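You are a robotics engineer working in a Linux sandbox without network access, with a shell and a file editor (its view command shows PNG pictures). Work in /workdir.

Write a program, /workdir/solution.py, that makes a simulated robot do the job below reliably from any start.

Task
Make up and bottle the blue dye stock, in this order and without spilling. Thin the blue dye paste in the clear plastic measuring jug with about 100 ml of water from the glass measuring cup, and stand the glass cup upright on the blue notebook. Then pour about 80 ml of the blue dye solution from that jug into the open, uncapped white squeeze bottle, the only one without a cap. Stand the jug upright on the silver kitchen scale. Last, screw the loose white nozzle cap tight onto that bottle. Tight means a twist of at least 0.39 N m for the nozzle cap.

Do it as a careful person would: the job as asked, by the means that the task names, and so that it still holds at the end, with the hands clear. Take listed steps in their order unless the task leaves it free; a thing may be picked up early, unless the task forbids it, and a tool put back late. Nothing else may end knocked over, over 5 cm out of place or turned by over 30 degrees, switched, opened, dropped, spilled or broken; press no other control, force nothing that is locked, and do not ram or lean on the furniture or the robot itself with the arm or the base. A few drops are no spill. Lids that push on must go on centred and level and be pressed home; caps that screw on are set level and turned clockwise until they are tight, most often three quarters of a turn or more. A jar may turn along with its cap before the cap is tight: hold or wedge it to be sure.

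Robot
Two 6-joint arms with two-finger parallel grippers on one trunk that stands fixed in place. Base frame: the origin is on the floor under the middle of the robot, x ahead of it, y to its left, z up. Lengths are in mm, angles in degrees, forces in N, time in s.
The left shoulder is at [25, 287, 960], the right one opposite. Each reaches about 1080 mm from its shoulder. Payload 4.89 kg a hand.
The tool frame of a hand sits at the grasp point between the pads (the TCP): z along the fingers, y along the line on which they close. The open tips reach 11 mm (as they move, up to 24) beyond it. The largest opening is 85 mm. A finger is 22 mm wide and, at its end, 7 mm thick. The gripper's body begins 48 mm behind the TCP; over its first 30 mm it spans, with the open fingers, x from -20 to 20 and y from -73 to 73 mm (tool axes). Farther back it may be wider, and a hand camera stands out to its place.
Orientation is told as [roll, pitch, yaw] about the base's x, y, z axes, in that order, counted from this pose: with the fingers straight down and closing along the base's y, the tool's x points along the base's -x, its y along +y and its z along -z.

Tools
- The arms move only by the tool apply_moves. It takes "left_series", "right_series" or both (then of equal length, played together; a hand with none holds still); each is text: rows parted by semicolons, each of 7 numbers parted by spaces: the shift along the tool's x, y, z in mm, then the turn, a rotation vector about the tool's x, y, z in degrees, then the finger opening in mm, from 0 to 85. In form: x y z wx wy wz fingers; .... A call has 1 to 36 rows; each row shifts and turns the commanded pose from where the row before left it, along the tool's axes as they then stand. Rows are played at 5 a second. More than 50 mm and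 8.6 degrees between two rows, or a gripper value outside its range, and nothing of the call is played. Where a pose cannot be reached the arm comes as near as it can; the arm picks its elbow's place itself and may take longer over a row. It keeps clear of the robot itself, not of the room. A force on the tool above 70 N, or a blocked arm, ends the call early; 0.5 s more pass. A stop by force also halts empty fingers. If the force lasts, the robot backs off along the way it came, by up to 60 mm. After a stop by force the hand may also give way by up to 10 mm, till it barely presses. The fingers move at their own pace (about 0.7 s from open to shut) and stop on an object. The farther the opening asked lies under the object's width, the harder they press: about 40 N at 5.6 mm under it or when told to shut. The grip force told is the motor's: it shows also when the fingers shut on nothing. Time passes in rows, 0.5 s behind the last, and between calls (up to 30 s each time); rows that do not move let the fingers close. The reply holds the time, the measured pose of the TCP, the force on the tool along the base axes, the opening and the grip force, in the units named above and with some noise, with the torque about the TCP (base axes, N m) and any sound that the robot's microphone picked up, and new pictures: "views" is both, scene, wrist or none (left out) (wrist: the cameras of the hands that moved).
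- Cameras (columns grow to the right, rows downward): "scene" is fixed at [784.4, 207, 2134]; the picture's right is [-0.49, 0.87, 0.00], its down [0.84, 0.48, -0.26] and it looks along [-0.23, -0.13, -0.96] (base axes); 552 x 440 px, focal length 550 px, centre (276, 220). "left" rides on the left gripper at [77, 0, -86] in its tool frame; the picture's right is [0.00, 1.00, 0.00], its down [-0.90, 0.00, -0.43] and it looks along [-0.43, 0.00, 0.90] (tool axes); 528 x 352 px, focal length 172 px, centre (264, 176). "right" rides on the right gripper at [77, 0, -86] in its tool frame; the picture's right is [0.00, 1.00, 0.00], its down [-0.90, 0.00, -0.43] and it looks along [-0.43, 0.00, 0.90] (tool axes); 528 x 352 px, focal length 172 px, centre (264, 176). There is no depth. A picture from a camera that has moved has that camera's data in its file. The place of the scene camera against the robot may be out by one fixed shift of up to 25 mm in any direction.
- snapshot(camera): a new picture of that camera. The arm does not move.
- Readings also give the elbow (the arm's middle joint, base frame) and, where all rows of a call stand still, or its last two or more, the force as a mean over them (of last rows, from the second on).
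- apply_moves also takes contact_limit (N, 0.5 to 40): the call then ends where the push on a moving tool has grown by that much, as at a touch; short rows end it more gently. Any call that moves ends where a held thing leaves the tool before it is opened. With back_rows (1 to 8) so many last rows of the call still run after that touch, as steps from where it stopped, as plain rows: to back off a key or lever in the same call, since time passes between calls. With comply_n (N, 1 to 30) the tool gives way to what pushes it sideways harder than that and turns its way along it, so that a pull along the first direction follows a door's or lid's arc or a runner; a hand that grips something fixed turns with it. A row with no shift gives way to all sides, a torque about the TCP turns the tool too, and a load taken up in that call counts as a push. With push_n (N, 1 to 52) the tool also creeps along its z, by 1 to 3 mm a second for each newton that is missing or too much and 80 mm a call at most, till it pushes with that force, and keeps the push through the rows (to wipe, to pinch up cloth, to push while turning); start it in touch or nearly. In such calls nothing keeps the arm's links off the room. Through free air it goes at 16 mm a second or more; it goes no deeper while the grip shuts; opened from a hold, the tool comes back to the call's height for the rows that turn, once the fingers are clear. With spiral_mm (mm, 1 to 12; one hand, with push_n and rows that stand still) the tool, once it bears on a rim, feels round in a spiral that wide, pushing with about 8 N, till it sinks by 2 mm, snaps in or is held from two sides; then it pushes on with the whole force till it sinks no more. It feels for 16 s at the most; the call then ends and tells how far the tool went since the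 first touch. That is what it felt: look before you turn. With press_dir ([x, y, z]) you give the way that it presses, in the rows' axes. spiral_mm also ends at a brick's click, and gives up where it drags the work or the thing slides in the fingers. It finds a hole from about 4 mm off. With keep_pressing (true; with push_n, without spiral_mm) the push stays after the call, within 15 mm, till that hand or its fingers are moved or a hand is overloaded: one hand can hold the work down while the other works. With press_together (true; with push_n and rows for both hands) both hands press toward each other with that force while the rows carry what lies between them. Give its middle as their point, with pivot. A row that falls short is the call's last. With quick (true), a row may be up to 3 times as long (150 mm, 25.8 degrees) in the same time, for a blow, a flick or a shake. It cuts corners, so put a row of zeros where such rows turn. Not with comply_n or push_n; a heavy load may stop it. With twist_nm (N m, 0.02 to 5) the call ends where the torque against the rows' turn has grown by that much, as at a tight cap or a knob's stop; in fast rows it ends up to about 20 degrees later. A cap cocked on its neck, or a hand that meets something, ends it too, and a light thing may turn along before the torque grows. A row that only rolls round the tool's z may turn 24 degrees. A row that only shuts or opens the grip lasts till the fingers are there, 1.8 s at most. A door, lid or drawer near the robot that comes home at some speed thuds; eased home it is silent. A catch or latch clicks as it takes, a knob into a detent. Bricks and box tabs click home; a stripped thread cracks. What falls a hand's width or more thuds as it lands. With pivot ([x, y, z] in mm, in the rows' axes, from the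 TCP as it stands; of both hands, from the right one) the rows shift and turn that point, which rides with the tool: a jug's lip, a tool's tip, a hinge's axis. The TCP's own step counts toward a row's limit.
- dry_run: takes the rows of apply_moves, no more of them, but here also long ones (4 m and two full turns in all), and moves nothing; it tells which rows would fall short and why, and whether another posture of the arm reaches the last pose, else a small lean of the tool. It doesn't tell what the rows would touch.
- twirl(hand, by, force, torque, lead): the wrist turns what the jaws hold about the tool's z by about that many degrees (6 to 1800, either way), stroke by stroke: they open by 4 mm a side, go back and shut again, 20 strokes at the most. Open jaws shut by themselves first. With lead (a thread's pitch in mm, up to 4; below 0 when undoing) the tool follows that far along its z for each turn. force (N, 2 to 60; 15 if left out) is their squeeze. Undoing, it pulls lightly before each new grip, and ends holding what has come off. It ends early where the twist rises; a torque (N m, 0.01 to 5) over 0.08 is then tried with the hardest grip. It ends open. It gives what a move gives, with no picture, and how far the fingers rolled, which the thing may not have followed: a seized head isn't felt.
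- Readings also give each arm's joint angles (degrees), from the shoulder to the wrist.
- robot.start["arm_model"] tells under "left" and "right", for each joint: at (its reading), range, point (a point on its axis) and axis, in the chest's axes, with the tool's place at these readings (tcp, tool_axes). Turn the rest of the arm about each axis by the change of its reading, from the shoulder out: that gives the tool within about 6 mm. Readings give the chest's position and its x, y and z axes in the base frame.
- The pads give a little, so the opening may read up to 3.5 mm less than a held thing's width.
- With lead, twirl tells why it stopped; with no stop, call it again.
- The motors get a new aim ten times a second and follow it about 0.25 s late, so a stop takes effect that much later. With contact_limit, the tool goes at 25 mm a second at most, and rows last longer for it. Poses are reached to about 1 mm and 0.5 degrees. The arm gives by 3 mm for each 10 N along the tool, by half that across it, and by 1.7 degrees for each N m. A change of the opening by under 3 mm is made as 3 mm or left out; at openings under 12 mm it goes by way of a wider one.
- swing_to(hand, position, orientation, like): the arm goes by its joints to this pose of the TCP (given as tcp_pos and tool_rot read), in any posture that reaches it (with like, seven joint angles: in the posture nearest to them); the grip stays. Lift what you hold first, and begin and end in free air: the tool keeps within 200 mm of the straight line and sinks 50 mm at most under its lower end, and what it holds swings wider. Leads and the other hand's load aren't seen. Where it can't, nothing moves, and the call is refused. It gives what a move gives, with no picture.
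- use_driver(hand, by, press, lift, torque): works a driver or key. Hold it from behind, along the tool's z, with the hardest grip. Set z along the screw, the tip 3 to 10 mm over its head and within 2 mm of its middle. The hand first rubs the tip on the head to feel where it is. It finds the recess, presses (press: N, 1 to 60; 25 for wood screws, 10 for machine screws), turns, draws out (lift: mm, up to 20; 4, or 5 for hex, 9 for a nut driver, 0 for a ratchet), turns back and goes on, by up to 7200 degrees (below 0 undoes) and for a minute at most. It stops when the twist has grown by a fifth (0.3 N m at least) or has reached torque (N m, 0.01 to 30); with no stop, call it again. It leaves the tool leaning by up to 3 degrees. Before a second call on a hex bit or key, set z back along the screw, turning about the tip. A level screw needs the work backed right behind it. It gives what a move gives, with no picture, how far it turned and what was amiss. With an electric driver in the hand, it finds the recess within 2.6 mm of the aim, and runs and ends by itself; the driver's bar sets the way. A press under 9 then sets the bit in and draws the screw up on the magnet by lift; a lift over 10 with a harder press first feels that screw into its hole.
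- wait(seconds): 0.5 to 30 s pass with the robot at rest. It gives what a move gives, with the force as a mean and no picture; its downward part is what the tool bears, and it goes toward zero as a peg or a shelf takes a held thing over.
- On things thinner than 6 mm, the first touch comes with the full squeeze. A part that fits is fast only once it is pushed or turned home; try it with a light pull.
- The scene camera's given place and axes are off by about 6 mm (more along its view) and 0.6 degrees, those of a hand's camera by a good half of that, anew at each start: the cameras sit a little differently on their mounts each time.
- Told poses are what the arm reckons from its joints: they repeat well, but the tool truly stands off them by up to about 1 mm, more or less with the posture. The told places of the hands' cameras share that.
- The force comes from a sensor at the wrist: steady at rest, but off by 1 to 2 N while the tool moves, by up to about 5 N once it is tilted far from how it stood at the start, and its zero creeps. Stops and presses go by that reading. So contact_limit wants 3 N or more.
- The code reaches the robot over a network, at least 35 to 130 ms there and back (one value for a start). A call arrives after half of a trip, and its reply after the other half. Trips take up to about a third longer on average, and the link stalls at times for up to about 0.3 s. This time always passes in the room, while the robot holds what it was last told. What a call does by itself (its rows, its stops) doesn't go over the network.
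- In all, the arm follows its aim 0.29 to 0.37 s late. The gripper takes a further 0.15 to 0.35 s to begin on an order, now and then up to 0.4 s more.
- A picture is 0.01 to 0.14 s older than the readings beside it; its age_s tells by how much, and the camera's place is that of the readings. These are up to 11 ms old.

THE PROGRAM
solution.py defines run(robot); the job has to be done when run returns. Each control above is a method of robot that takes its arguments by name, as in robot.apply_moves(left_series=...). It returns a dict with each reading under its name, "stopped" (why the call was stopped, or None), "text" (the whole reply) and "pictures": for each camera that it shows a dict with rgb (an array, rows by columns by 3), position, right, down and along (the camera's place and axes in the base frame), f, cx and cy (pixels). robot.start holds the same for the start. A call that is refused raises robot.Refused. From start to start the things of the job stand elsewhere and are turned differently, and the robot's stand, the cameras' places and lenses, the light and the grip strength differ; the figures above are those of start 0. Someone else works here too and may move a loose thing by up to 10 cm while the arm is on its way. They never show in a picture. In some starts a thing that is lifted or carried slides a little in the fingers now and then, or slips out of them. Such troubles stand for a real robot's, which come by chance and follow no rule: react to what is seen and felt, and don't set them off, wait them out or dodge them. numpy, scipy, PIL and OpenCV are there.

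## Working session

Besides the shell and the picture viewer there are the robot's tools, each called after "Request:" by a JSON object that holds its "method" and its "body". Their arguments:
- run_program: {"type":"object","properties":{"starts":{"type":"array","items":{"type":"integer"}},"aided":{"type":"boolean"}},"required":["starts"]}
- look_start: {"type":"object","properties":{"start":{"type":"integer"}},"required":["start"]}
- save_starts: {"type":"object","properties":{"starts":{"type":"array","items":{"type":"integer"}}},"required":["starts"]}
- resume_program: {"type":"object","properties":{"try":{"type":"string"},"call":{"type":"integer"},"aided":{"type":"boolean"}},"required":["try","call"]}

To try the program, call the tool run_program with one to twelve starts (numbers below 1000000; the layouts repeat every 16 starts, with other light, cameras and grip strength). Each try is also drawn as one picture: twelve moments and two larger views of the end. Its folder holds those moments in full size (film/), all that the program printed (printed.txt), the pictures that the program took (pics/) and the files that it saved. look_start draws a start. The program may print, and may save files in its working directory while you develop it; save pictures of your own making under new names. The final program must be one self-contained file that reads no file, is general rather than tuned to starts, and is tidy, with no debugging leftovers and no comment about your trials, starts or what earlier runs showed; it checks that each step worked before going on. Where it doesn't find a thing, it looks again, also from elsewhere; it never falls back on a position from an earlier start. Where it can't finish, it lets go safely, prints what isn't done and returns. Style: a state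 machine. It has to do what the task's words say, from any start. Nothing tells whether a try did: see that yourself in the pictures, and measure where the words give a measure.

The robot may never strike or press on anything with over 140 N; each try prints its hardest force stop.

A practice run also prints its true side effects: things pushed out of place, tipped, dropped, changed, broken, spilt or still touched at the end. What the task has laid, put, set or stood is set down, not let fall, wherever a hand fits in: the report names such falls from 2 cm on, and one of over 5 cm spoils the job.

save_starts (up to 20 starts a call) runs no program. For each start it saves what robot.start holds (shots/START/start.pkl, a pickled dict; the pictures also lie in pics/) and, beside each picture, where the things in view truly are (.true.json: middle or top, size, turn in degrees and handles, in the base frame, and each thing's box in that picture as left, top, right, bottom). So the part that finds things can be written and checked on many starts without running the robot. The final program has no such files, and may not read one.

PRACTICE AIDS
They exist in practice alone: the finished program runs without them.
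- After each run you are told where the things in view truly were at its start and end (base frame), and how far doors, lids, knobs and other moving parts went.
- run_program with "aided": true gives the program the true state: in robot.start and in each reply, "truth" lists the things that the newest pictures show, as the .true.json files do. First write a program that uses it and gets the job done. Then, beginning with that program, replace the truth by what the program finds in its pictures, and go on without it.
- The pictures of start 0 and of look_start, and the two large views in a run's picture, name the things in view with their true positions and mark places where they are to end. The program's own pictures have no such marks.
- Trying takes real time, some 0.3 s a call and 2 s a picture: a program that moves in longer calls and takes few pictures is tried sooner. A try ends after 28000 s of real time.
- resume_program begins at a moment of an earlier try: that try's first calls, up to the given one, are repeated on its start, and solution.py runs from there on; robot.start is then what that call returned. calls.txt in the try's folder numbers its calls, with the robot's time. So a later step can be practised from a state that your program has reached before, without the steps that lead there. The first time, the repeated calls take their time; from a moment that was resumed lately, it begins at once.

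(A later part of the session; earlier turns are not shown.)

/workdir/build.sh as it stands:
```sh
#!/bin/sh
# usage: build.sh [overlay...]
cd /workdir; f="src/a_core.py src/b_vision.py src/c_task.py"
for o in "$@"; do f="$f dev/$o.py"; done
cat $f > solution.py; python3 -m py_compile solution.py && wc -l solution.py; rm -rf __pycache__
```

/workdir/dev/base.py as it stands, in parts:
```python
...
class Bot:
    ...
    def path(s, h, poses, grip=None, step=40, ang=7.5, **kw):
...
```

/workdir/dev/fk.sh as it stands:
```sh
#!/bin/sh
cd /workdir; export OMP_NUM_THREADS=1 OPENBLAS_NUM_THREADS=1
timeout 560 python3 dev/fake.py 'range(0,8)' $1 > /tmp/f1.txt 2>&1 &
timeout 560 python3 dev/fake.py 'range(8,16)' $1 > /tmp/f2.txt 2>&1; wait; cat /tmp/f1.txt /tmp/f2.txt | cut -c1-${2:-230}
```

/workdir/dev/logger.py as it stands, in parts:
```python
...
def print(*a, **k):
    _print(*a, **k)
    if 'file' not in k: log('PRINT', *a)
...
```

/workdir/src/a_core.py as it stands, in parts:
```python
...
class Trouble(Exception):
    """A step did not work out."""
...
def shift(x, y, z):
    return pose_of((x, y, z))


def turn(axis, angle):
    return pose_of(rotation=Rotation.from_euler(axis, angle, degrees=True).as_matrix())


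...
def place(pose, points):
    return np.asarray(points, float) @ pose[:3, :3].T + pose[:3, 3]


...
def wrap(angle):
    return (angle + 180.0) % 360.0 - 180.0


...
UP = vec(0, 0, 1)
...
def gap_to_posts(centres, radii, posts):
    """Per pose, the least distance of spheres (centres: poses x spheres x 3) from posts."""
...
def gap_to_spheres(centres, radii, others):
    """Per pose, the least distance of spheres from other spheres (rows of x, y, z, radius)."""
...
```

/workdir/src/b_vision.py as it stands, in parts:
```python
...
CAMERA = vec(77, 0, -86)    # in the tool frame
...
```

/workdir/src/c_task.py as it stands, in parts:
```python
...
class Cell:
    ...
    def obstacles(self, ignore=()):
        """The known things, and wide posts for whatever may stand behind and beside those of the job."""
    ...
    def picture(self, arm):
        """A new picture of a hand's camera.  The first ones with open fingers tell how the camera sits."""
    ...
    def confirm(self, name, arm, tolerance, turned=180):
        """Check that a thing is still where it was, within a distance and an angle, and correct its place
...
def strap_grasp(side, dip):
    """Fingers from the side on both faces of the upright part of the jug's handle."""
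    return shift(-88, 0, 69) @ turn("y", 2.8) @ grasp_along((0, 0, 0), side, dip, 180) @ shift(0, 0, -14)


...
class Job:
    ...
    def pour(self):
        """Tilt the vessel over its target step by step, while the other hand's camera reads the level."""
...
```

View /workdir/dev/a.png

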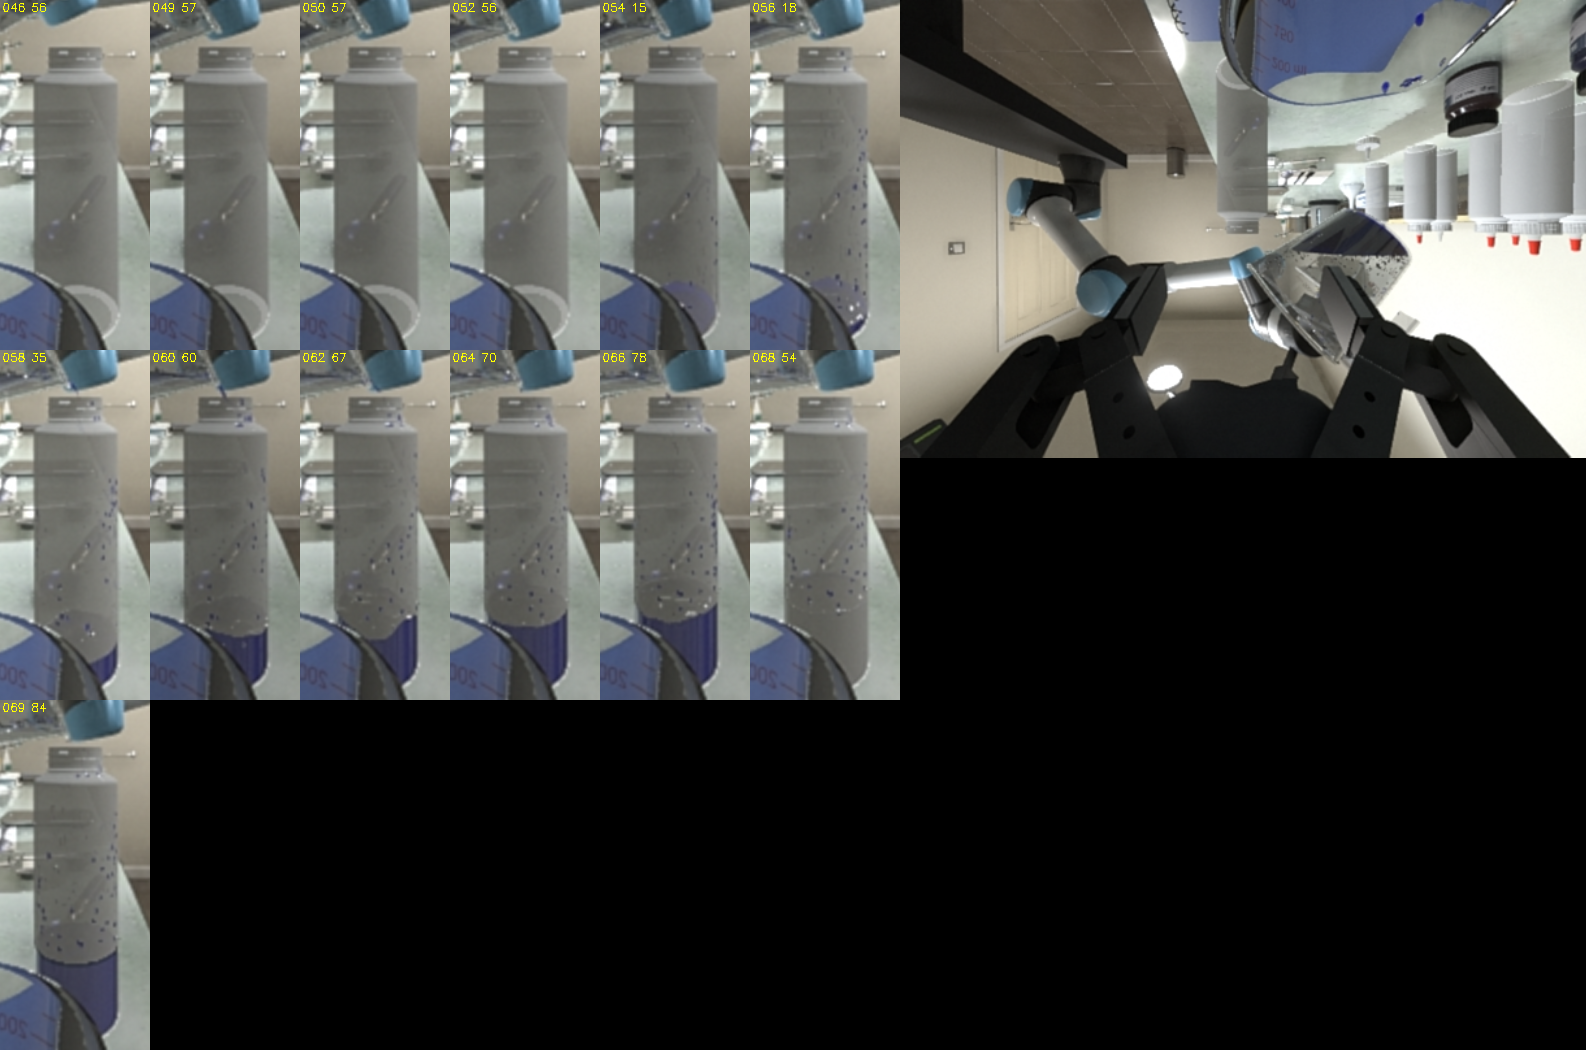

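```bash
cd /workdir; python3 - <<'E'
import sys; sys.path.insert(0,'/workdir/dev'); from ed import Ed
with Ed('src/c_task.py') as e:
    e('''        lines = target + np.linspace(0.3, 1, 12)[:, None] * (eyes - target)[:, None]
        costs[gap_to_posts(lines, 25.0, self.cell.obstacles((pour.target, "cap"))) < 0] += 60
        costs[gap_to_spheres(lines, 10.0, swept) < 0] += 100
''','''        to_middle, to_foot = (end + np.linspace(0.2, 1, 14)[:, None] * (eyes - end)[:, None]
                              for end in (target, target - (height - 10) * UP))
        costs[gap_to_posts(to_foot, 20.0, self.cell.obstacles((pour.target, "cap"))) < 0] += 60
        costs[gap_to_spheres(to_middle, 10.0, swept) < 0] += 100
''')
    e('''        cell.confirm(pour.target, watcher, 8)
''','''        cell.confirm(pour.target, watcher, 8)
        excess = pour.content(cell.picture(watcher), self.things[pour.target]) - pour.base - pour.poured
        if excess > 18 and self.failures[len(self.steps)] < 2:
            raise Trouble(f"something blue is in the way of reading the level in the {pour.target}")
''')
    e('''def strap_grasp(side, dip):
    """Fingers from the side on both faces of the upright part of the jug's handle."""
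    return shift(-88, 0, 69) @ turn("y", 2.8)''','''def strap_grasp(side, dip, height):
    """Fingers from the side on both faces of the upright part of the jug's handle."""
    return shift(-88, 0, height) @ turn("y", 2.8)''')
    e('''strap_grasp(side, dip), 6.0, 22))
       for dip in (12, 25, 38) for side in (90, -90)],''','''strap_grasp(side, dip, height), 6.0, 22))
       for dip, height in ((12, 76), (25, 76), (38, 68)) for side in (90, -90)],''')
E
cat > dev/fake_hooks.py <<'E'
_tp=job.take_post
def tp(w,pour,angle,stages,_tp=_tp,job=job):
    _tp(w,pour,angle,stages); e=place(w.pose,CAMERA); t=job.things[pour.target][:3,3]; v=t+(0,0,pour.sight[0])-e
    L=t+10*UP+np.linspace(0.2,1,30)[:,None]*(e-t-10*UP)
    print(' off %.0f dip %.0f d %.0f gap %.0f'%(wrap(math.degrees(math.atan2(v[1],v[0]))-angle-180),math.degrees(math.atan2(-v[2],norm(v[:2]))),norm(v),gap_to_posts(L[None],0.,job.cell.obstacles((pour.target,'cap')))[0]),end=' ')
job.take_post=tp
E
sed -i 's/job.water.content=lambda p,t: 27+max(0,165-holds(CUP,max(1,tilt_of(job.cell.holder(.cup.).held_pose))))/&/' dev/fake.py; sh dev/fk.sh
```

```text
0 None None None rows 1232 calls 118 cpu 8.9 [ l cup 12] off -90 dip 40 d 220 gap 224 [ r jug 0] off -90 dip 15 d 230 gap 176 [ l cap 65]done
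1 None None None rows 1103 calls 110 cpu 7.2 [ l cup 8] off -90 dip 40 d 220 gap 241 [ r jug 0] off -90 dip 15 d 230 gap 174 [ l cap 3]done
2 None None None rows 1156 calls 113 cpu 7.8 [ l cup 8] off -90 dip 40 d 220 gap 253 [ r jug 6] off -50 dip 15 d 230 gap 127 [ l cap 17]done
3 None None None rows 1238 calls 115 cpu 7.0 [ l cup 12] off 90 dip 40 d 220 gap 300 [ r jug 6] off -70 dip 15 d 230 gap 40 [ l cap 81]done
4 None None None rows 1188 calls 116 cpu 8.3 [ l cup 8] off -90 dip 40 d 220 gap 253 [ r jug 6] off -90 dip 15 d 230 gap 119 [ l cap 8]done
5 None None None rows 1161 calls 114 cpu 6.6 [ l cup 8] off -90 dip 40 d 220 gap 253 [ r jug 6] off -70 dip 15 d 230 gap 114 [ l cap 42]done
6 None None None rows 1229 calls 120 cpu 10.1 [ l cup 2] off 70 dip 40 d 220 gap 244 [ r jug 6] off -70 dip 15 d 230 gap 54 [ l cap 33]done
7 None None None rows 1195 calls 114 cpu 10.5 [ l cup 8] off 90 dip 40 d 220 gap 219 [ r jug 0] off -90 dip 15 d 230 gap 155 [ l cap 33]done
8 None None None rows 1192 calls 113 cpu 8.1 [ l cup 8] off -130 dip 40 d 220 gap 186 [ r jug 0] off -90 dip 15 d 230 gap 212 [ l cap 65]done
9 None None None rows 1111 calls 112 cpu 10.9 [ l cup 8] off -90 dip 40 d 220 gap 245 [ r jug 0] off -90 dip 15 d 230 gap 144 [ l cap 9]done
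10 None None None rows 1103 calls 110 cpu 8.1 [ l cup 8] off -90 dip 40 d 220 gap 220 [ r jug 0] off -90 dip 15 d 230 gap 203 [ l cap 23]done
11 None None None rows 1144 calls 113 cpu 9.5 [ l cup 8] off -130 dip 40 d 220 gap 224 [ r jug 0] off -90 dip 15 d 230 gap 197 [ l cap 28]done
12 None None None rows 1188 calls 111 cpu 7.9 [ l cup 4] off -90 dip 40 d 220 gap 253 [ r jug 6] off 50 dip 15 d 230 gap 131 [ l cap 114]done
13 None None None rows 1179 calls 116 cpu 6.3 [ l cup 8] off -90 dip 40 d 220 gap 253 [ r jug 6] off -70 dip 15 d 230 gap 109 [ l cap 2]done
14 None None None rows 1131 calls 110 cpu 6.7 [ l cup 8] off -90 dip 40 d 220 gap 231 [ r jug 0] off -90 dip 15 d 230 gap 186 [ l cap 112]done
15 None None None rows 1136 calls 112 cpu 8.1 [ l cup 8] off -130 dip 40 d 220 gap 181 [ r jug 0] off -90 dip 15 d 230 gap 166 [ l cap 30]done
```

```bash
cd /workdir; rm dev/fake_hooks.py; sh dev/fk.sh 'range(5)' 330 > /tmp/all.txt; grep -c "]done" /tmp/all.txt; grep -v "cap [0-9]*\]done" /tmp/all.txt; grep -o "[lr] jug [0-9]*" /tmp/all.txt | sort | uniq -c;  grep -c . /tmp/all.txt; grep "|" /tmp/all.txt | wc -l
```

```text
78
6 3 jug [712. -36.] rows 1182 calls 110 cpu 146.1 [ l cup 2][ l jug 0]pour: no way to look at the bottle | pour: no way to look at the bottle | pour: no way to look at the bottle | [ r jug 5]pour: no clear way to the bottle | pour: no clear way to the bottle | pour: no clear way to the bottle | [ r jug 5]pour: no clear way to th
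9 0 jug [ 672. -162.] rows 379 calls 24 cpu 5.5 fetch: no way to take the cup | fetch: no way to take the cup | fetch: no way to take the cup | fetch: no way to take the cup | fetch: no way to take the cup | fetch: no way to take the cup | fetch: no way to take the cup | fetch: no way to take the cup | not done: thin the paste w
      1 l jug 0
      1 l jug 5
     43 r jug 0
      3 r jug 1
      2 r jug 5
     30 r jug 6
      1 r jug 8
80
4
```

```bash
cd /workdir; ./build.sh logger
```

```text
1690 solution.py
```

Request:
{"method": "run_program", "body": {"starts": [1000,1001,1002,1003,1004,1005,1006,1007,1009,1011,1013,1014]}}

```text
start 1000: the program ran to its end; ended at 512 s after 227 calls; force stops 0; side effects: none; picture: runs/029_start1000/film.png
truly, at the start (base frame, mm): glass measuring cup middle [746.0, 281.0, 943.0], turned 158.0 degrees; plastic measuring jug middle [615.0, -111.0, 956.0], turned -149.0 degrees; notebook middle [633.0, 467.0, 906.0], turned -175.0 degrees; squeeze bottle middle [755.0, 26.0, 981.0], turned -165.0 degrees; kitchen scale pan top [698.0, -410.0, 918.0], turned -90.0 degrees
truly, at the end (base frame, mm): glass measuring cup middle [638.0, 460.0, 956.0], turned 151.0 degrees; plastic measuring jug middle [709.0, -416.0, 974.0], turned 150.0 degrees; notebook middle [633.0, 467.0, 906.0], turned -175.0 degrees; squeeze bottle middle [755.0, 26.0, 981.0], turned -165.0 degrees; kitchen scale pan top [698.0, -410.0, 918.0], turned -90.0 degrees; kitchen scale tare button middle [594.0, -465.0, 919.0], slid to -0.0 (shut 0.0, open 2.0); kitchen scale middle [680.0, -410.0, 909.0], turned -90.0 degrees
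truly, parts that move: upper box flap turns from -30 (shut) to 168 (open) degrees: 0 at the start, 0 to 0 on the way, 0 at the end; kitchen scale tare button slides from 0 (shut) to 2 (open) mm: -0 at the start, -0 to -0 on the way, -0 at the end; eighth-teaspoon measure turns from -70 (shut) to 70 (open) degrees: -0 at the start, -0 to -0 on the way, -0 at the end; spoon ring turns from -40 (shut) to 40 (open) degrees: -0 at the start, -0.1 to -0 on the way, -0.1 at the end; near side box flap turns from -178 (shut) to 20 (open) degrees: 0 at the start, 0 to 0 on the way, 0 at the end; dial turns from 0 (shut) to 355 (open) degrees: 0 at the start, 0 to 0 on the way, 0 at the end
done

start 1001: the program ran to its end; ended at 567 s after 246 calls; force stops 0; side effects: none; picture: runs/029_start1001/film.png
truly, at the start (base frame, mm): glass measuring cup middle [744.0, 262.0, 943.0], turned -50.0 degrees; plastic measuring jug middle [615.0, -111.0, 956.0], turned -149.0 degrees; notebook middle [621.0, 465.0, 906.0], turned 173.0 degrees; squeeze bottle middle [742.0, 96.0, 981.0], turned -158.0 degrees; kitchen scale pan top [698.0, -410.0, 918.0], turned -90.0 degrees; blue-handled spoon middle [612.0, 105.0, 906.0], turned 73.0 degrees
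truly, at the end (base frame, mm): glass measuring cup middle [614.0, 450.0, 956.0], turned 75.0 degrees; plastic measuring jug middle [711.0, -416.0, 974.0], turned 150.0 degrees; notebook middle [621.0, 465.0, 906.0], turned 173.0 degrees; squeeze bottle middle [742.0, 96.0, 981.0], turned -158.0 degrees; kitchen scale pan top [698.0, -410.0, 918.0], turned -90.0 degrees; kitchen scale tare button middle [594.0, -465.0, 919.0], slid to -0.0 (shut 0.0, open 2.0); kitchen scale middle [680.0, -410.0, 909.0], turned -90.0 degrees
truly, parts that move: upper box flap turns from -30 (shut) to 168 (open) degrees: 0 at the start, 0 to 0 on the way, 0 at the end; kitchen scale tare button slides from 0 (shut) to 2 (open) mm: -0 at the start, -0 to -0 on the way, -0 at the end; eighth-teaspoon measure turns from -70 (shut) to 70 (open) degrees: -0 at the start, -0 to -0 on the way, -0 at the end; spoon ring turns from -40 (shut) to 40 (open) degrees: -0 at the start, -0.1 to -0 on the way, -0.1 at the end; near side box flap turns from -178 (shut) to 20 (open) degrees: 0 at the start, 0 to 0 on the way, 0 at the end; far side box flap turns from -20 (shut) to 185 (open) degrees: -0 at the start, -0 to -0 on the way, -0 at the end; propping box flap turns from -200 (shut) to 0 (open) degrees: 0 at the start, 0 to 0 on the way, 0 at the end; dial turns from 0 (shut) to 355 (open) degrees: 0 at the start, 0 to 0 on the way, 0 at the end
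pour: the cup slipped out of the left hand
done

start 1002: the program ran to its end; ended at 487 s after 222 calls; force stops 0; side effects: none; picture: runs/029_start1002/film.png
truly, at the start (base frame, mm): glass measuring cup middle [654.0, 324.0, 943.0], turned -18.0 degrees; plastic measuring jug middle [565.0, -61.0, 956.0], turned -149.0 degrees; notebook middle [588.0, 584.0, 906.0], turned -177.0 degrees; squeeze bottle middle [720.0, 86.0, 981.0], turned -109.0 degrees; kitchen scale pan top [648.0, -360.0, 918.0], turned -90.0 degrees; blue-handled spoon middle [562.0, 155.0, 906.0], turned 73.0 degrees
truly, at the end (base frame, mm): glass measuring cup middle [584.0, 568.0, 956.0], turned 59.0 degrees; plastic measuring jug middle [660.0, -369.0, 974.0], turned 150.0 degrees; notebook middle [588.0, 584.0, 906.0], turned -177.0 degrees; squeeze bottle middle [720.0, 85.0, 981.0], turned -106.0 degrees; kitchen scale pan top [648.0, -360.0, 918.0], turned -90.0 degrees; kitchen scale tare button middle [544.0, -415.0, 919.0], slid to -0.0 (shut 0.0, open 2.0); kitchen scale middle [630.0, -360.0, 909.0], turned -90.0 degrees; blue-handled spoon middle [562.0, 155.0, 906.0], turned 73.0 degrees
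truly, parts that move: upper box flap turns from -30 (shut) to 168 (open) degrees: 0 at the start, 0 to 0 on the way, 0 at the end; near side box flap turns from -178 (shut) to 20 (open) degrees: 0 at the start, 0 to 0 on the way, 0 at the end; dial turns from 0 (shut) to 355 (open) degrees: 0 at the start, 0 to 0 on the way, 0 at the end; kitchen scale tare button slides from 0 (shut) to 2 (open) mm: -0 at the start, -0 to -0 on the way, -0 at the end; spoon ring turns from -40 (shut) to 40 (open) degrees: -0 at the start, -0.1 to -0 on the way, -0.1 at the end; eighth-teaspoon measure turns from -70 (shut) to 70 (open) degrees: -0 at the start, -0 to -0 on the way, -0 at the end; far side box flap turns from -20 (shut) to 185 (open) degrees: -0 at the start, -0 to -0 on the way, -0 at the end
done

start 1003: the program ran to its end; ended at 759 s after 370 calls; force stops 0; side effects: none; picture: runs/029_start1003/film.png
truly, at the start (base frame, mm): glass measuring cup middle [735.0, 181.0, 943.0], turned -71.0 degrees; plastic measuring jug middle [615.0, -111.0, 956.0], turned -149.0 degrees; notebook middle [637.0, 492.0, 906.0], turned 179.0 degrees; squeeze bottle middle [762.0, 67.0, 981.0], turned -15.0 degrees; kitchen scale pan top [698.0, -410.0, 918.0], turned -90.0 degrees; ringed tablespoon measure middle [648.0, -56.0, 905.0], turned 166.0 degrees
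truly, at the end (base frame, mm): glass measuring cup middle [632.0, 478.0, 956.0], turned 61.0 degrees; plastic measuring jug middle [714.0, -419.0, 974.0], turned 150.0 degrees; notebook middle [637.0, 492.0, 906.0], turned 179.0 degrees; squeeze bottle middle [761.0, 67.0, 981.0], turned -16.0 degrees; kitchen scale pan top [698.0, -410.0, 918.0], turned -90.0 degrees; kitchen scale tare button middle [594.0, -465.0, 919.0], slid to -0.0 (shut 0.0, open 2.0); kitchen scale middle [680.0, -410.0, 909.0], turned -90.0 degrees
truly, parts that move: upper box flap turns from -30 (shut) to 168 (open) degrees: 0 at the start, 0 to 0 on the way, 0 at the end; near side box flap turns from -178 (shut) to 20 (open) degrees: 0 at the start, 0 to 0 on the way, 0 at the end; kitchen scale tare button slides from 0 (shut) to 2 (open) mm: -0 at the start, -0 to -0 on the way, -0 at the end; eighth-teaspoon measure turns from -70 (shut) to 70 (open) degrees: -0 at the start, -0 to -0 on the way, 0 at the end; spoon ring turns from -40 (shut) to 40 (open) degrees: -0 at the start, -0.3 to -0 on the way, -0.3 at the end; propping box flap turns from -200 (shut) to 0 (open) degrees: 0 at the start, 0 to 0 on the way, 0 at the end; far side box flap turns from -20 (shut) to 185 (open) degrees: -0 at the start, -0 to -0 on the way, -0 at the end; dial turns from 0 (shut) to 355 (open) degrees: 0 at the start, 0 to 0 on the way, 0 at the end
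pour: the bottle is not found
pour: no way to pour into the bottle
pour: no way to pour into the bottle
pour: no way to pour into the bottle
pour: no way to pour into the bottle
pour: no way to pour into the bottle
pour: the bottle is not found
done

start 1004: the program ran to its end; ended at 503 s after 230 calls; force stops 0; side effects: none; picture: runs/029_start1004/film.png
truly, at the start (base frame, mm): glass measuring cup middle [680.0, 304.0, 943.0], turned 172.0 degrees; plastic measuring jug middle [565.0, -61.0, 956.0], turned -149.0 degrees; notebook middle [630.0, 480.0, 906.0], turned -90.0 degrees; squeeze bottle middle [799.0, 54.0, 981.0], turned 24.0 degrees; kitchen scale pan top [648.0, -360.0, 918.0], turned -90.0 degrees; ringed tablespoon measure middle [598.0, -6.0, 905.0], turned 166.0 degrees
truly, at the end (base frame, mm): glass measuring cup middle [624.0, 465.0, 956.0], turned 62.0 degrees; plastic measuring jug middle [664.0, -373.0, 974.0], turned 118.0 degrees; notebook middle [630.0, 480.0, 906.0], turned -90.0 degrees; squeeze bottle middle [797.0, 52.0, 981.0], turned 15.0 degrees; kitchen scale pan top [648.0, -360.0, 918.0], turned -90.0 degrees; kitchen scale tare button middle [544.0, -415.0, 919.0], slid to -0.0 (shut 0.0, open 2.0); kitchen scale middle [630.0, -360.0, 909.0], turned -90.0 degrees; blue-handled spoon middle [562.0, 155.0, 906.0], turned 73.0 degrees
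truly, parts that move: upper box flap turns from -30 (shut) to 168 (open) degrees: 0 at the start, 0 to 0 on the way, 0 at the end; near side box flap turns from -178 (shut) to 20 (open) degrees: 0 at the start, 0 to 0 on the way, 0 at the end; kitchen scale tare button slides from 0 (shut) to 2 (open) mm: -0 at the start, -0 to -0 on the way, -0 at the end; dial turns from 0 (shut) to 355 (open) degrees: 0 at the start, 0 to 0 on the way, 0 at the end; spoon ring turns from -40 (shut) to 40 (open) degrees: -0 at the start, -0.1 to -0 on the way, -0.1 at the end; eighth-teaspoon measure turns from -70 (shut) to 70 (open) degrees: -0 at the start, -0 to -0 on the way, -0 at the end; propping box flap turns from -200 (shut) to 0 (open) degrees: 0 at the start, 0 to 0 on the way, 0 at the end; far side box flap turns from -20 (shut) to 185 (open) degrees: -0 at the start, -0 to -0 on the way, -0 at the end
done

start 1005: the program ran to its end; ended at 498 s after 225 calls; force stops 0; side effects: none; picture: runs/029_start1005/film.png
truly, at the start (base frame, mm): glass measuring cup middle [746.0, 287.0, 943.0], turned -2.0 degrees; plastic measuring jug middle [615.0, -111.0, 956.0], turned -149.0 degrees; notebook middle [703.0, 460.0, 906.0], turned -168.0 degrees; squeeze bottle middle [769.0, 96.0, 981.0], turned -114.0 degrees; kitchen scale pan top [698.0, -410.0, 918.0], turned -90.0 degrees; ringed tablespoon measure middle [648.0, -56.0, 905.0], turned 166.0 degrees
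truly, at the end (base frame, mm): glass measuring cup middle [694.0, 452.0, 956.0], turned 45.0 degrees; plastic measuring jug middle [704.0, -425.0, 974.0], turned 102.0 degrees; notebook middle [703.0, 460.0, 906.0], turned -168.0 degrees; squeeze bottle middle [769.0, 96.0, 981.0], turned -114.0 degrees; kitchen scale pan top [698.0, -410.0, 918.0], turned -90.0 degrees; kitchen scale tare button middle [594.0, -465.0, 919.0], slid to -0.0 (shut 0.0, open 2.0); kitchen scale middle [680.0, -410.0, 909.0], turned -90.0 degrees
truly, parts that move: upper box flap turns from -30 (shut) to 168 (open) degrees: 0 at the start, 0 to 0 on the way, 0 at the end; kitchen scale tare button slides from 0 (shut) to 2 (open) mm: -0 at the start, -0 to -0 on the way, -0 at the end; eighth-teaspoon measure turns from -70 (shut) to 70 (open) degrees: -0 at the start, -0 to -0 on the way, -0 at the end; spoon ring turns from -40 (shut) to 40 (open) degrees: -0 at the start, -0.1 to -0 on the way, -0.1 at the end; near side box flap turns from -178 (shut) to 20 (open) degrees: 0 at the start, 0 to 0 on the way, 0 at the end; far side box flap turns from -20 (shut) to 185 (open) degrees: -0 at the start, -0 to -0 on the way, -0 at the end; dial turns from 0 (shut) to 355 (open) degrees: 0 at the start, 0 to 0 on the way, 0 at the end
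done

start 1006: the program ran to its end; ended at 489 s after 238 calls; force stops 0; side effects: none; picture: runs/029_start1006/film.png
truly, at the start (base frame, mm): glass measuring cup middle [650.0, 283.0, 943.0], turned 22.0 degrees; plastic measuring jug middle [565.0, -111.0, 956.0], turned -149.0 degrees; notebook middle [606.0, 464.0, 906.0], turned -68.0 degrees; squeeze bottle middle [728.0, 50.0, 981.0], turned 77.0 degrees; kitchen scale pan top [648.0, -410.0, 918.0], turned -90.0 degrees; ringed tablespoon measure middle [598.0, -56.0, 905.0], turned 166.0 degrees
truly, at the end (base frame, mm): glass measuring cup middle [599.0, 451.0, 956.0], turned 43.0 degrees; plastic measuring jug middle [663.0, -413.0, 974.0], turned 149.0 degrees; notebook middle [606.0, 464.0, 906.0], turned -68.0 degrees; squeeze bottle middle [726.0, 50.0, 981.0], turned 76.0 degrees; kitchen scale pan top [648.0, -410.0, 918.0], turned -90.0 degrees; kitchen scale tare button middle [544.0, -465.0, 919.0], slid to -0.0 (shut 0.0, open 2.0); kitchen scale middle [630.0, -410.0, 909.0], turned -90.0 degrees
truly, parts that move: upper box flap turns from -30 (shut) to 168 (open) degrees: 0 at the start, 0 to 0 on the way, 0 at the end; near side box flap turns from -178 (shut) to 20 (open) degrees: 0 at the start, 0 to 0 on the way, 0 at the end; kitchen scale tare button slides from 0 (shut) to 2 (open) mm: -0 at the start, -0 to -0 on the way, -0 at the end; spoon ring turns from -40 (shut) to 40 (open) degrees: -0 at the start, -0.1 to -0 on the way, -0.1 at the end; eighth-teaspoon measure turns from -70 (shut) to 70 (open) degrees: -0 at the start, -0 to -0 on the way, -0 at the end; far side box flap turns from -20 (shut) to 185 (open) degrees: -0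 at the start, -0 to -0 on the way, -0 at the end; dial turns from 0 (shut) to 355 (open) degrees: 0 at the start, 0 to 0 on the way, 0 at the end
done

start 1007: the program ran to its end; ended at 499 s after 233 calls; force stops 0; side effects: none; picture: runs/029_start1007/film.png
truly, at the start (base frame, mm): glass measuring cup middle [726.0, 159.0, 943.0], turned 96.0 degrees; plastic measuring jug middle [615.0, -111.0, 956.0], turned -149.0 degrees; notebook middle [680.0, 430.0, 906.0], turned -90.0 degrees; squeeze bottle middle [759.0, 16.0, 981.0], turned -13.0 degrees; kitchen scale pan top [698.0, -410.0, 918.0], turned -90.0 degrees; blue-handled spoon middle [612.0, 105.0, 906.0], turned 73.0 degrees
truly, at the end (base frame, mm): glass measuring cup middle [673.0, 416.0, 956.0], turned 46.0 degrees; plastic measuring jug middle [717.0, -418.0, 974.0], turned 150.0 degrees; notebook middle [680.0, 430.0, 906.0], turned -90.0 degrees; squeeze bottle middle [759.0, 15.0, 981.0], turned -13.0 degrees; kitchen scale pan top [698.0, -410.0, 918.0], turned -90.0 degrees; kitchen scale tare button middle [594.0, -465.0, 919.0], slid to -0.0 (shut 0.0, open 2.0); kitchen scale middle [680.0, -410.0, 909.0], turned -90.0 degrees
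truly, parts that move: upper box flap turns from -30 (shut) to 168 (open) degrees: 0 at the start, 0 to 0 on the way, 0 at the end; near side box flap turns from -178 (shut) to 20 (open) degrees: 0 at the start, 0 to 0 on the way, 0 at the end; kitchen scale tare button slides from 0 (shut) to 2 (open) mm: -0 at the start, -0 to -0 on the way, -0 at the end; eighth-teaspoon measure turns from -70 (shut) to 70 (open) degrees: -0 at the start, -0 to -0 on the way, -0 at the end; spoon ring turns from -40 (shut) to 40 (open) degrees: -0 at the start, -0.1 to -0 on the way, -0.1 at the end; propping box flap turns from -200 (shut) to 0 (open) degrees: 0 at the start, 0 to 0 on the way, 0 at the end; far side box flap turns from -20 (shut) to 185 (open) degrees: -0 at the start, -0 to -0 on the way, -0 at the end; dial turns from 0 (shut) to 355 (open) degrees: 0 at the start, 0 to 0 on the way, 0 at the end
done

start 1009: the program ran to its end; ended at 510 s after 229 calls; force stops 0; side effects: none; picture: runs/029_start1009/film.png
truly, at the start (base frame, mm): glass measuring cup middle [695.0, 223.0, 943.0], turned 52.0 degrees; plastic measuring jug middle [565.0, -111.0, 956.0], turned -149.0 degrees; notebook middle [624.0, 473.0, 906.0], turned 87.0 degrees; squeeze bottle middle [707.0, 78.0, 981.0], turned -23.0 degrees; kitchen scale pan top [648.0, -410.0, 918.0], turned -90.0 degrees; ringed tablespoon measure middle [598.0, -56.0, 905.0], turned 166.0 degrees
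truly, at the end (base frame, mm): glass measuring cup middle [627.0, 462.0, 956.0], turned 92.0 degrees; plastic measuring jug middle [665.0, -418.0, 974.0], turned 152.0 degrees; notebook middle [624.0, 473.0, 906.0], turned 87.0 degrees; squeeze bottle middle [706.0, 78.0, 981.0], turned -22.0 degrees; kitchen scale pan top [648.0, -410.0, 918.0], turned -90.0 degrees; kitchen scale tare button middle [544.0, -465.0, 919.0], slid to -0.0 (shut 0.0, open 2.0); kitchen scale middle [630.0, -410.0, 909.0], turned -90.0 degrees
truly, parts that move: upper box flap turns from -30 (shut) to 168 (open) degrees: 0 at the start, 0 to 0 on the way, 0 at the end; near side box flap turns from -178 (shut) to 20 (open) degrees: 0 at the start, 0 to 0 on the way, 0 at the end; spoon ring turns from -40 (shut) to 40 (open) degrees: -0 at the start, -0.1 to -0 on the way, -0.1 at the end; kitchen scale tare button slides from 0 (shut) to 2 (open) mm: -0 at the start, -0 to -0 on the way, -0 at the end; eighth-teaspoon measure turns from -70 (shut) to 70 (open) degrees: -0 at the start, -0 to -0 on the way, -0 at the end; far side box flap turns from -20 (shut) to 185 (open) degrees: -0 at the start, -0 to -0 on the way, -0 at the end; dial turns from 0 (shut) to 355 (open) degrees: 0 at the start, 0 to 0 on the way, 0 at the end
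done

start 1011: the program ran to its end; ended at 512 s after 233 calls; force stops 0; side effects: none; picture: runs/029_start1011/film.png
truly, at the start (base frame, mm): glass measuring cup middle [781.0, 150.0, 943.0], turned 99.0 degrees; plastic measuring jug middle [665.0, -161.0, 956.0], turned -149.0 degrees; notebook middle [696.0, 361.0, 906.0], turned 0.0 degrees; squeeze bottle middle [668.0, 205.0, 981.0], turned -137.0 degrees; kitchen scale pan top [748.0, -460.0, 918.0], turned -90.0 degrees
truly, at the end (base frame, mm): glass measuring cup middle [688.0, 371.0, 956.0], turned -60.0 degrees; plastic measuring jug middle [762.0, -470.0, 974.0], turned 150.0 degrees; notebook middle [696.0, 361.0, 906.0], turned 0.0 degrees; squeeze bottle middle [668.0, 204.0, 981.0], turned -135.0 degrees; kitchen scale pan top [748.0, -460.0, 918.0], turned -90.0 degrees; nozzle cap middle [668.0, 204.0, 1068.0], turned 51.0 degrees; kitchen scale tare button middle [644.0, -515.0, 919.0], slid to -0.0 (shut 0.0, open 2.0)
truly, parts that move: upper box flap turns from -30 (shut) to 168 (open) degrees: 0 at the start, 0 to 0 on the way, 0 at the end; far side box flap turns from -20 (shut) to 185 (open) degrees: -0 at the start, -0 to -0 on the way, -0 at the end; kitchen scale tare button slides from 0 (shut) to 2 (open) mm: -0 at the start, -0 to -0 on the way, -0 at the end; eighth-teaspoon measure turns from -70 (shut) to 70 (open) degrees: -0 at the start, -0 to -0 on the way, -0 at the end; near side box flap turns from -178 (shut) to 20 (open) degrees: 0 at the start, 0 to 0 on the way, 0 at the end; spoon ring turns from -40 (shut) to 40 (open) degrees: -0 at the start, -0.1 to -0 on the way, -0.1 at the end; propping box flap turns from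 -200 (shut) to 0 (open) degrees: 0 at the start, 0 to 0 on the way, 0 at the end; dial turns from 0 (shut) to 355 (open) degrees: 0 at the start, 0 to 0 on the way, 0 at the end
fetch: the jug is not where it was seen
done

start 1013: the program ran to its end; ended at 506 s after 242 calls; force stops 0; side effects: none; picture: runs/029_start1013/film.png
truly, at the start (base frame, mm): glass measuring cup middle [646.0, 287.0, 943.0], turned 27.0 degrees; plastic measuring jug middle [565.0, -111.0, 956.0], turned -149.0 degrees; notebook middle [643.0, 477.0, 906.0], turned -88.0 degrees; squeeze bottle middle [727.0, 131.0, 981.0], turned 72.0 degrees; kitchen scale pan top [648.0, -410.0, 918.0], turned -90.0 degrees; blue-handled spoon middle [562.0, 105.0, 906.0], turned 73.0 degrees; ringed tablespoon measure middle [598.0, -56.0, 905.0], turned 166.0 degrees
truly, at the end (base frame, mm): glass measuring cup middle [641.0, 460.0, 956.0], turned 79.0 degrees; plastic measuring jug middle [653.0, -424.0, 974.0], turned 104.0 degrees; notebook middle [643.0, 477.0, 906.0], turned -88.0 degrees; squeeze bottle middle [726.0, 130.0, 981.0], turned 66.0 degrees; kitchen scale pan top [648.0, -410.0, 918.0], turned -90.0 degrees; kitchen scale tare button middle [544.0, -465.0, 919.0], slid to -0.0 (shut 0.0, open 2.0); kitchen scale middle [630.0, -410.0, 909.0], turned -90.0 degrees
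truly, parts that move: upper box flap turns from -30 (shut) to 168 (open) degrees: 0 at the start, 0 to 0 on the way, 0 at the end; near side box flap turns from -178 (shut) to 20 (open) degrees: 0 at the start, 0 to 0 on the way, 0 at the end; kitchen scale tare button slides from 0 (shut) to 2 (open) mm: -0 at the start, -0 to -0 on the way, -0 at the end; spoon ring turns from -40 (shut) to 40 (open) degrees: -0 at the start, -0.1 to 2.8 on the way, 1.4 at the end; eighth-teaspoon measure turns from -70 (shut) to 70 (open) degrees: -0 at the start, -0 to 5 on the way, 5 at the end; far side box flap turns from -20 (shut) to 185 (open) degrees: -0 at the start, -0 to -0 on the way, -0 at the end; propping box flap turns from -200 (shut) to 0 (open) degrees: 0 at the start, 0 to 0 on the way, 0 at the end; dial turns from 0 (shut) to 355 (open) degrees: 0 at the start, 0 to 0 on the way, 0 at the end
done

start 1014: the program ran to its end; ended at 704 s after 298 calls; force stops 0; side effects: none; picture: runs/029_start1014/film.png
truly, at the start (base frame, mm): glass measuring cup middle [781.0, 231.0, 943.0], turned -11.0 degrees; plastic measuring jug middle [665.0, -61.0, 956.0], turned -149.0 degrees; notebook middle [726.0, 422.0, 906.0], turned 60.0 degrees; squeeze bottle middle [790.0, 142.0, 981.0], turned 85.0 degrees; kitchen scale pan top [748.0, -360.0, 918.0], turned -90.0 degrees
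truly, at the end (base frame, mm): glass measuring cup middle [733.0, 414.0, 956.0], turned 121.0 degrees; plastic measuring jug middle [764.0, -348.0, 974.0], turned -120.0 degrees; notebook middle [726.0, 422.0, 906.0], turned 60.0 degrees; squeeze bottle middle [791.0, 141.0, 981.0], turned 84.0 degrees; kitchen scale pan top [748.0, -360.0, 918.0], turned -90.0 degrees; kitchen scale tare button middle [644.0, -415.0, 919.0], slid to -0.0 (shut 0.0, open 2.0)
truly, parts that move: upper box flap turns from -30 (shut) to 168 (open) degrees: 0 at the start, 0 to 0 on the way, 0 at the end; near side box flap turns from -178 (shut) to 20 (open) degrees: 0 at the start, 0 to 0 on the way, 0 at the end; eighth-teaspoon measure turns from -70 (shut) to 70 (open) degrees: -0 at the start, -0 to -0 on the way, -0 at the end; kitchen scale tare button slides from 0 (shut) to 2 (open) mm: -0 at the start, -0 to -0 on the way, -0 at the end; spoon ring turns from -40 (shut) to 40 (open) degrees: -0 at the start, -0.2 to -0 on the way, -0.2 at the end; propping box flap turns from -200 (shut) to 0 (open) degrees: 0 at the start, 0 to 0 on the way, 0 at the end; far side box flap turns from -20 (shut) to 185 (open) degrees: -0 at the start, -0 to -0 on the way, -0 at the end
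pour: the jug is not where it was seen
pour: the jug is not where it was seen
pour: the jug is not where it was seen
pour: the jug is not where it was seen
done
```

```bash
cd /workdir; export OMP_NUM_THREADS=1 OPENBLAS_NUM_THREADS=1; ls; ls runs | tail -30; wc -l src/*.py; cat dev/lg.py; cat dev/sc.py; cat dev/d.py
```

```text
build.sh
dev
pics
runs
shots
solution.py
src
src_v2
start0
025_start83
026_start66
026_start80
026_start84
026_start92
027_start66
027_start83
027_start92
028_start100
028_start102
028_start103
028_start105
028_start108
028_start109
028_start111
028_start96
028_start98
028_start99
029_start1000
029_start1001
029_start1002
029_start1003
029_start1004
029_start1005
029_start1006
029_start1007
029_start1009
029_start1011
029_start1013
029_start1014
  515 src/a_core.py
  323 src/b_vision.py
  724 src/c_task.py
 1562 total
import sys,re,glob,os
LEAST=dict(cup=.35,jug=.4,bottle=.3,cap=.3,notebook=.5,scale=.4)
for r in sys.argv[1:]:
  for d in sorted(glob.glob('/workdir/runs/'+r)):
    print('#####',d.split('/')[-1]); row=[]
    for l in open(d+'/log.txt'):
        l=l.rstrip()
        m=re.match(r'  pour (\w+) tilt (\S+) seen (\S+) poured (\S+)',l)
        if m: row.append(f"{m[2]}:{m[3].split('.')[0]}"+('' if m[3]==m[4] else f"({m[4].split('.')[0]})")); continue
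        if row: print('    ',' '.join(row)); row=[]
        m=re.match(r'  see (\d+) (\S+) (\w+) (NONE)? ?([-\d. ]+) err ?(.*)',l)
        if m and not os.environ.get('V'):
            sc=[float(x) for x in m[5].split()]; er=[float(x) for x in re.findall(r'-?[\d.]+',m[6])]
            far='survey' in m[2] or m[3] in('notebook','scale')
            if not m[4] and sc[0]>LEAST[m[3]]+0.08 and ('stale' in l or not er or (max(map(abs,er[:2]))<(6 if far else 4 if 'confirm' in m[2] else 2.2) and (m[3]=='notebook' or abs(er[2])<5))): continue
        if l.startswith(('==','  grip','  take')) or 'set_down/move' in l: continue
        if l.startswith('  twirl'): print(' ',l.split('[')[0].strip(),end=''); continue
        l=re.sub(r' F \[.*','',l); l=re.sub(r'stopped in row \d+ |the force on the tool changed by as much as was asked|; the commanded pose now \w*|/move/follow/play| +(?= )','',l)
        print(l[:170])
import sys; sys.path.insert(0,'/workdir/dev')
from d import *
ims=[]
for r in files(sys.argv[1]):
    if not os.path.exists(r+'/scale.pkl'): continue
    d=pickle.load(open(r+'/scale.pkl','rb')); s=d['shot']; T=d['scale']
    P=pose_of(s['position'],np.array([s['right'],s['down'],s['along']]).T); p=Picture(s,P); p.rgb=np.float32(s['rgb'])
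    im=flat(p,place(T,(-104,0,18)),-T[:3,1],T[:3,0],(-70,70),(-45,45),0.5)
    ims.append(label(im,r.split('/')[-1]))
tile(ims,min(5,len(ims)))
import sys, pickle, glob, os
import numpy as np
np.set_printoptions(precision=1,suppress=True,linewidth=190)
exec(compile(''.join(open('/workdir/src/'+f).read() for f in ('a_core.py','b_vision.py')),'sol','exec'))
MOUNTS=pickle.load(open('/workdir/dev/mounts.pkl','rb')) if os.path.exists('/workdir/dev/mounts.pkl') else {}
def rec(f):
    d=pickle.load(open(f,'rb')); d['pic']=Picture(d['shot'],d['tools'][d['cam']]@MOUNTS[f.split('/')[-2],d['cam']] if (f.split('/')[-2],d['cam']) in MOUNTS else d['pose']); d['pic'].rgb=np.float32(d['shot']['rgb']); d['run']=f.split('/')[-2]; d['tag']=f.split('/')[-2].replace('_start',':')[1:]+':'+f.split('/')[-1][:3]; return d
def true(d,n):
    t=d['truth'][n]
    if n=='scale': return standing(*t['top'][:2],t['yaw']+90)
    o={'cup':12.2,'jug':17.5}.get(n,0)*heading(t['yaw'])
    return standing(t['centre'][0]+o[0],t['centre'][1]+o[1],t['yaw'],t['foot_top_z'][0])
def flat(p,o,ex,ey,xr,yr,res,img=None):
    xs=np.arange(xr[0],xr[1],res); ys=np.arange(yr[1],yr[0],-res)
    uv=p.project(vec(*o)+xs[None,:,None]*vec(*ex)+ys[:,None,None]*vec(*ey)).astype(np.float32)
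    return cv2.remap(np.ascontiguousarray(p.rgb[:,:,::-1]) if img is None else img,uv[...,0],uv[...,1],cv2.INTER_CUBIC).clip(0,255).astype(np.uint8)
def upright(p,o,xr,yr,res,img=None):
    v=o-p.eye; a=math.degrees(math.atan2(v[1],v[0])); return flat(p,o,heading(a-90),(0,0,1),xr,yr,res,img)
def label(im,t):
    im=np.ascontiguousarray(im if im.ndim==3 else np.dstack([im]*3)); cv2.putText(im,t,(2,11),0,0.38,(0,255,255),1); return im
def tile(ims,cols,out='/workdir/dev/a.png'):
    H=max(i.shape[0] for i in ims);W=max(i.shape[1] for i in ims)
    ims=[cv2.copyMakeBorder(i,0,H-i.shape[0],0,W-i.shape[1],0) for i in ims]
    while len(ims)%cols: ims.append(np.zeros_like(ims[0]))
    cv2.imwrite(out,np.vstack([np.hstack(ims[i:i+cols]) for i in range(0,len(ims),cols)]))
def files(pat): return sorted(f for p in pat.split() for f in glob.glob('/workdir/runs/'+p))
_W={}
def world(run):
    """start poses of all things in a run (aided runs)"""
    if run not in _W:
        F=sorted(glob.glob(f'/workdir/runs/{run}/[0-9]*.pkl')); W={}
        for f in F:
            d=pickle.load(open(f,'rb'))
            for n in d['truth']:
                if n not in W: W[n]=true(d,n)
            if len(W)==6: break
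        for n in W: W[n][2,3]=COUNTER
        _W[run]=W
    return _W[run]
def truth_of(d,n,f=''):
    T=world(d['run'])[n] if 'overview' in f or n not in d['truth'] else true(d,n)
    if n=='notebook': T[2,3]=COUNTER
    return T
```

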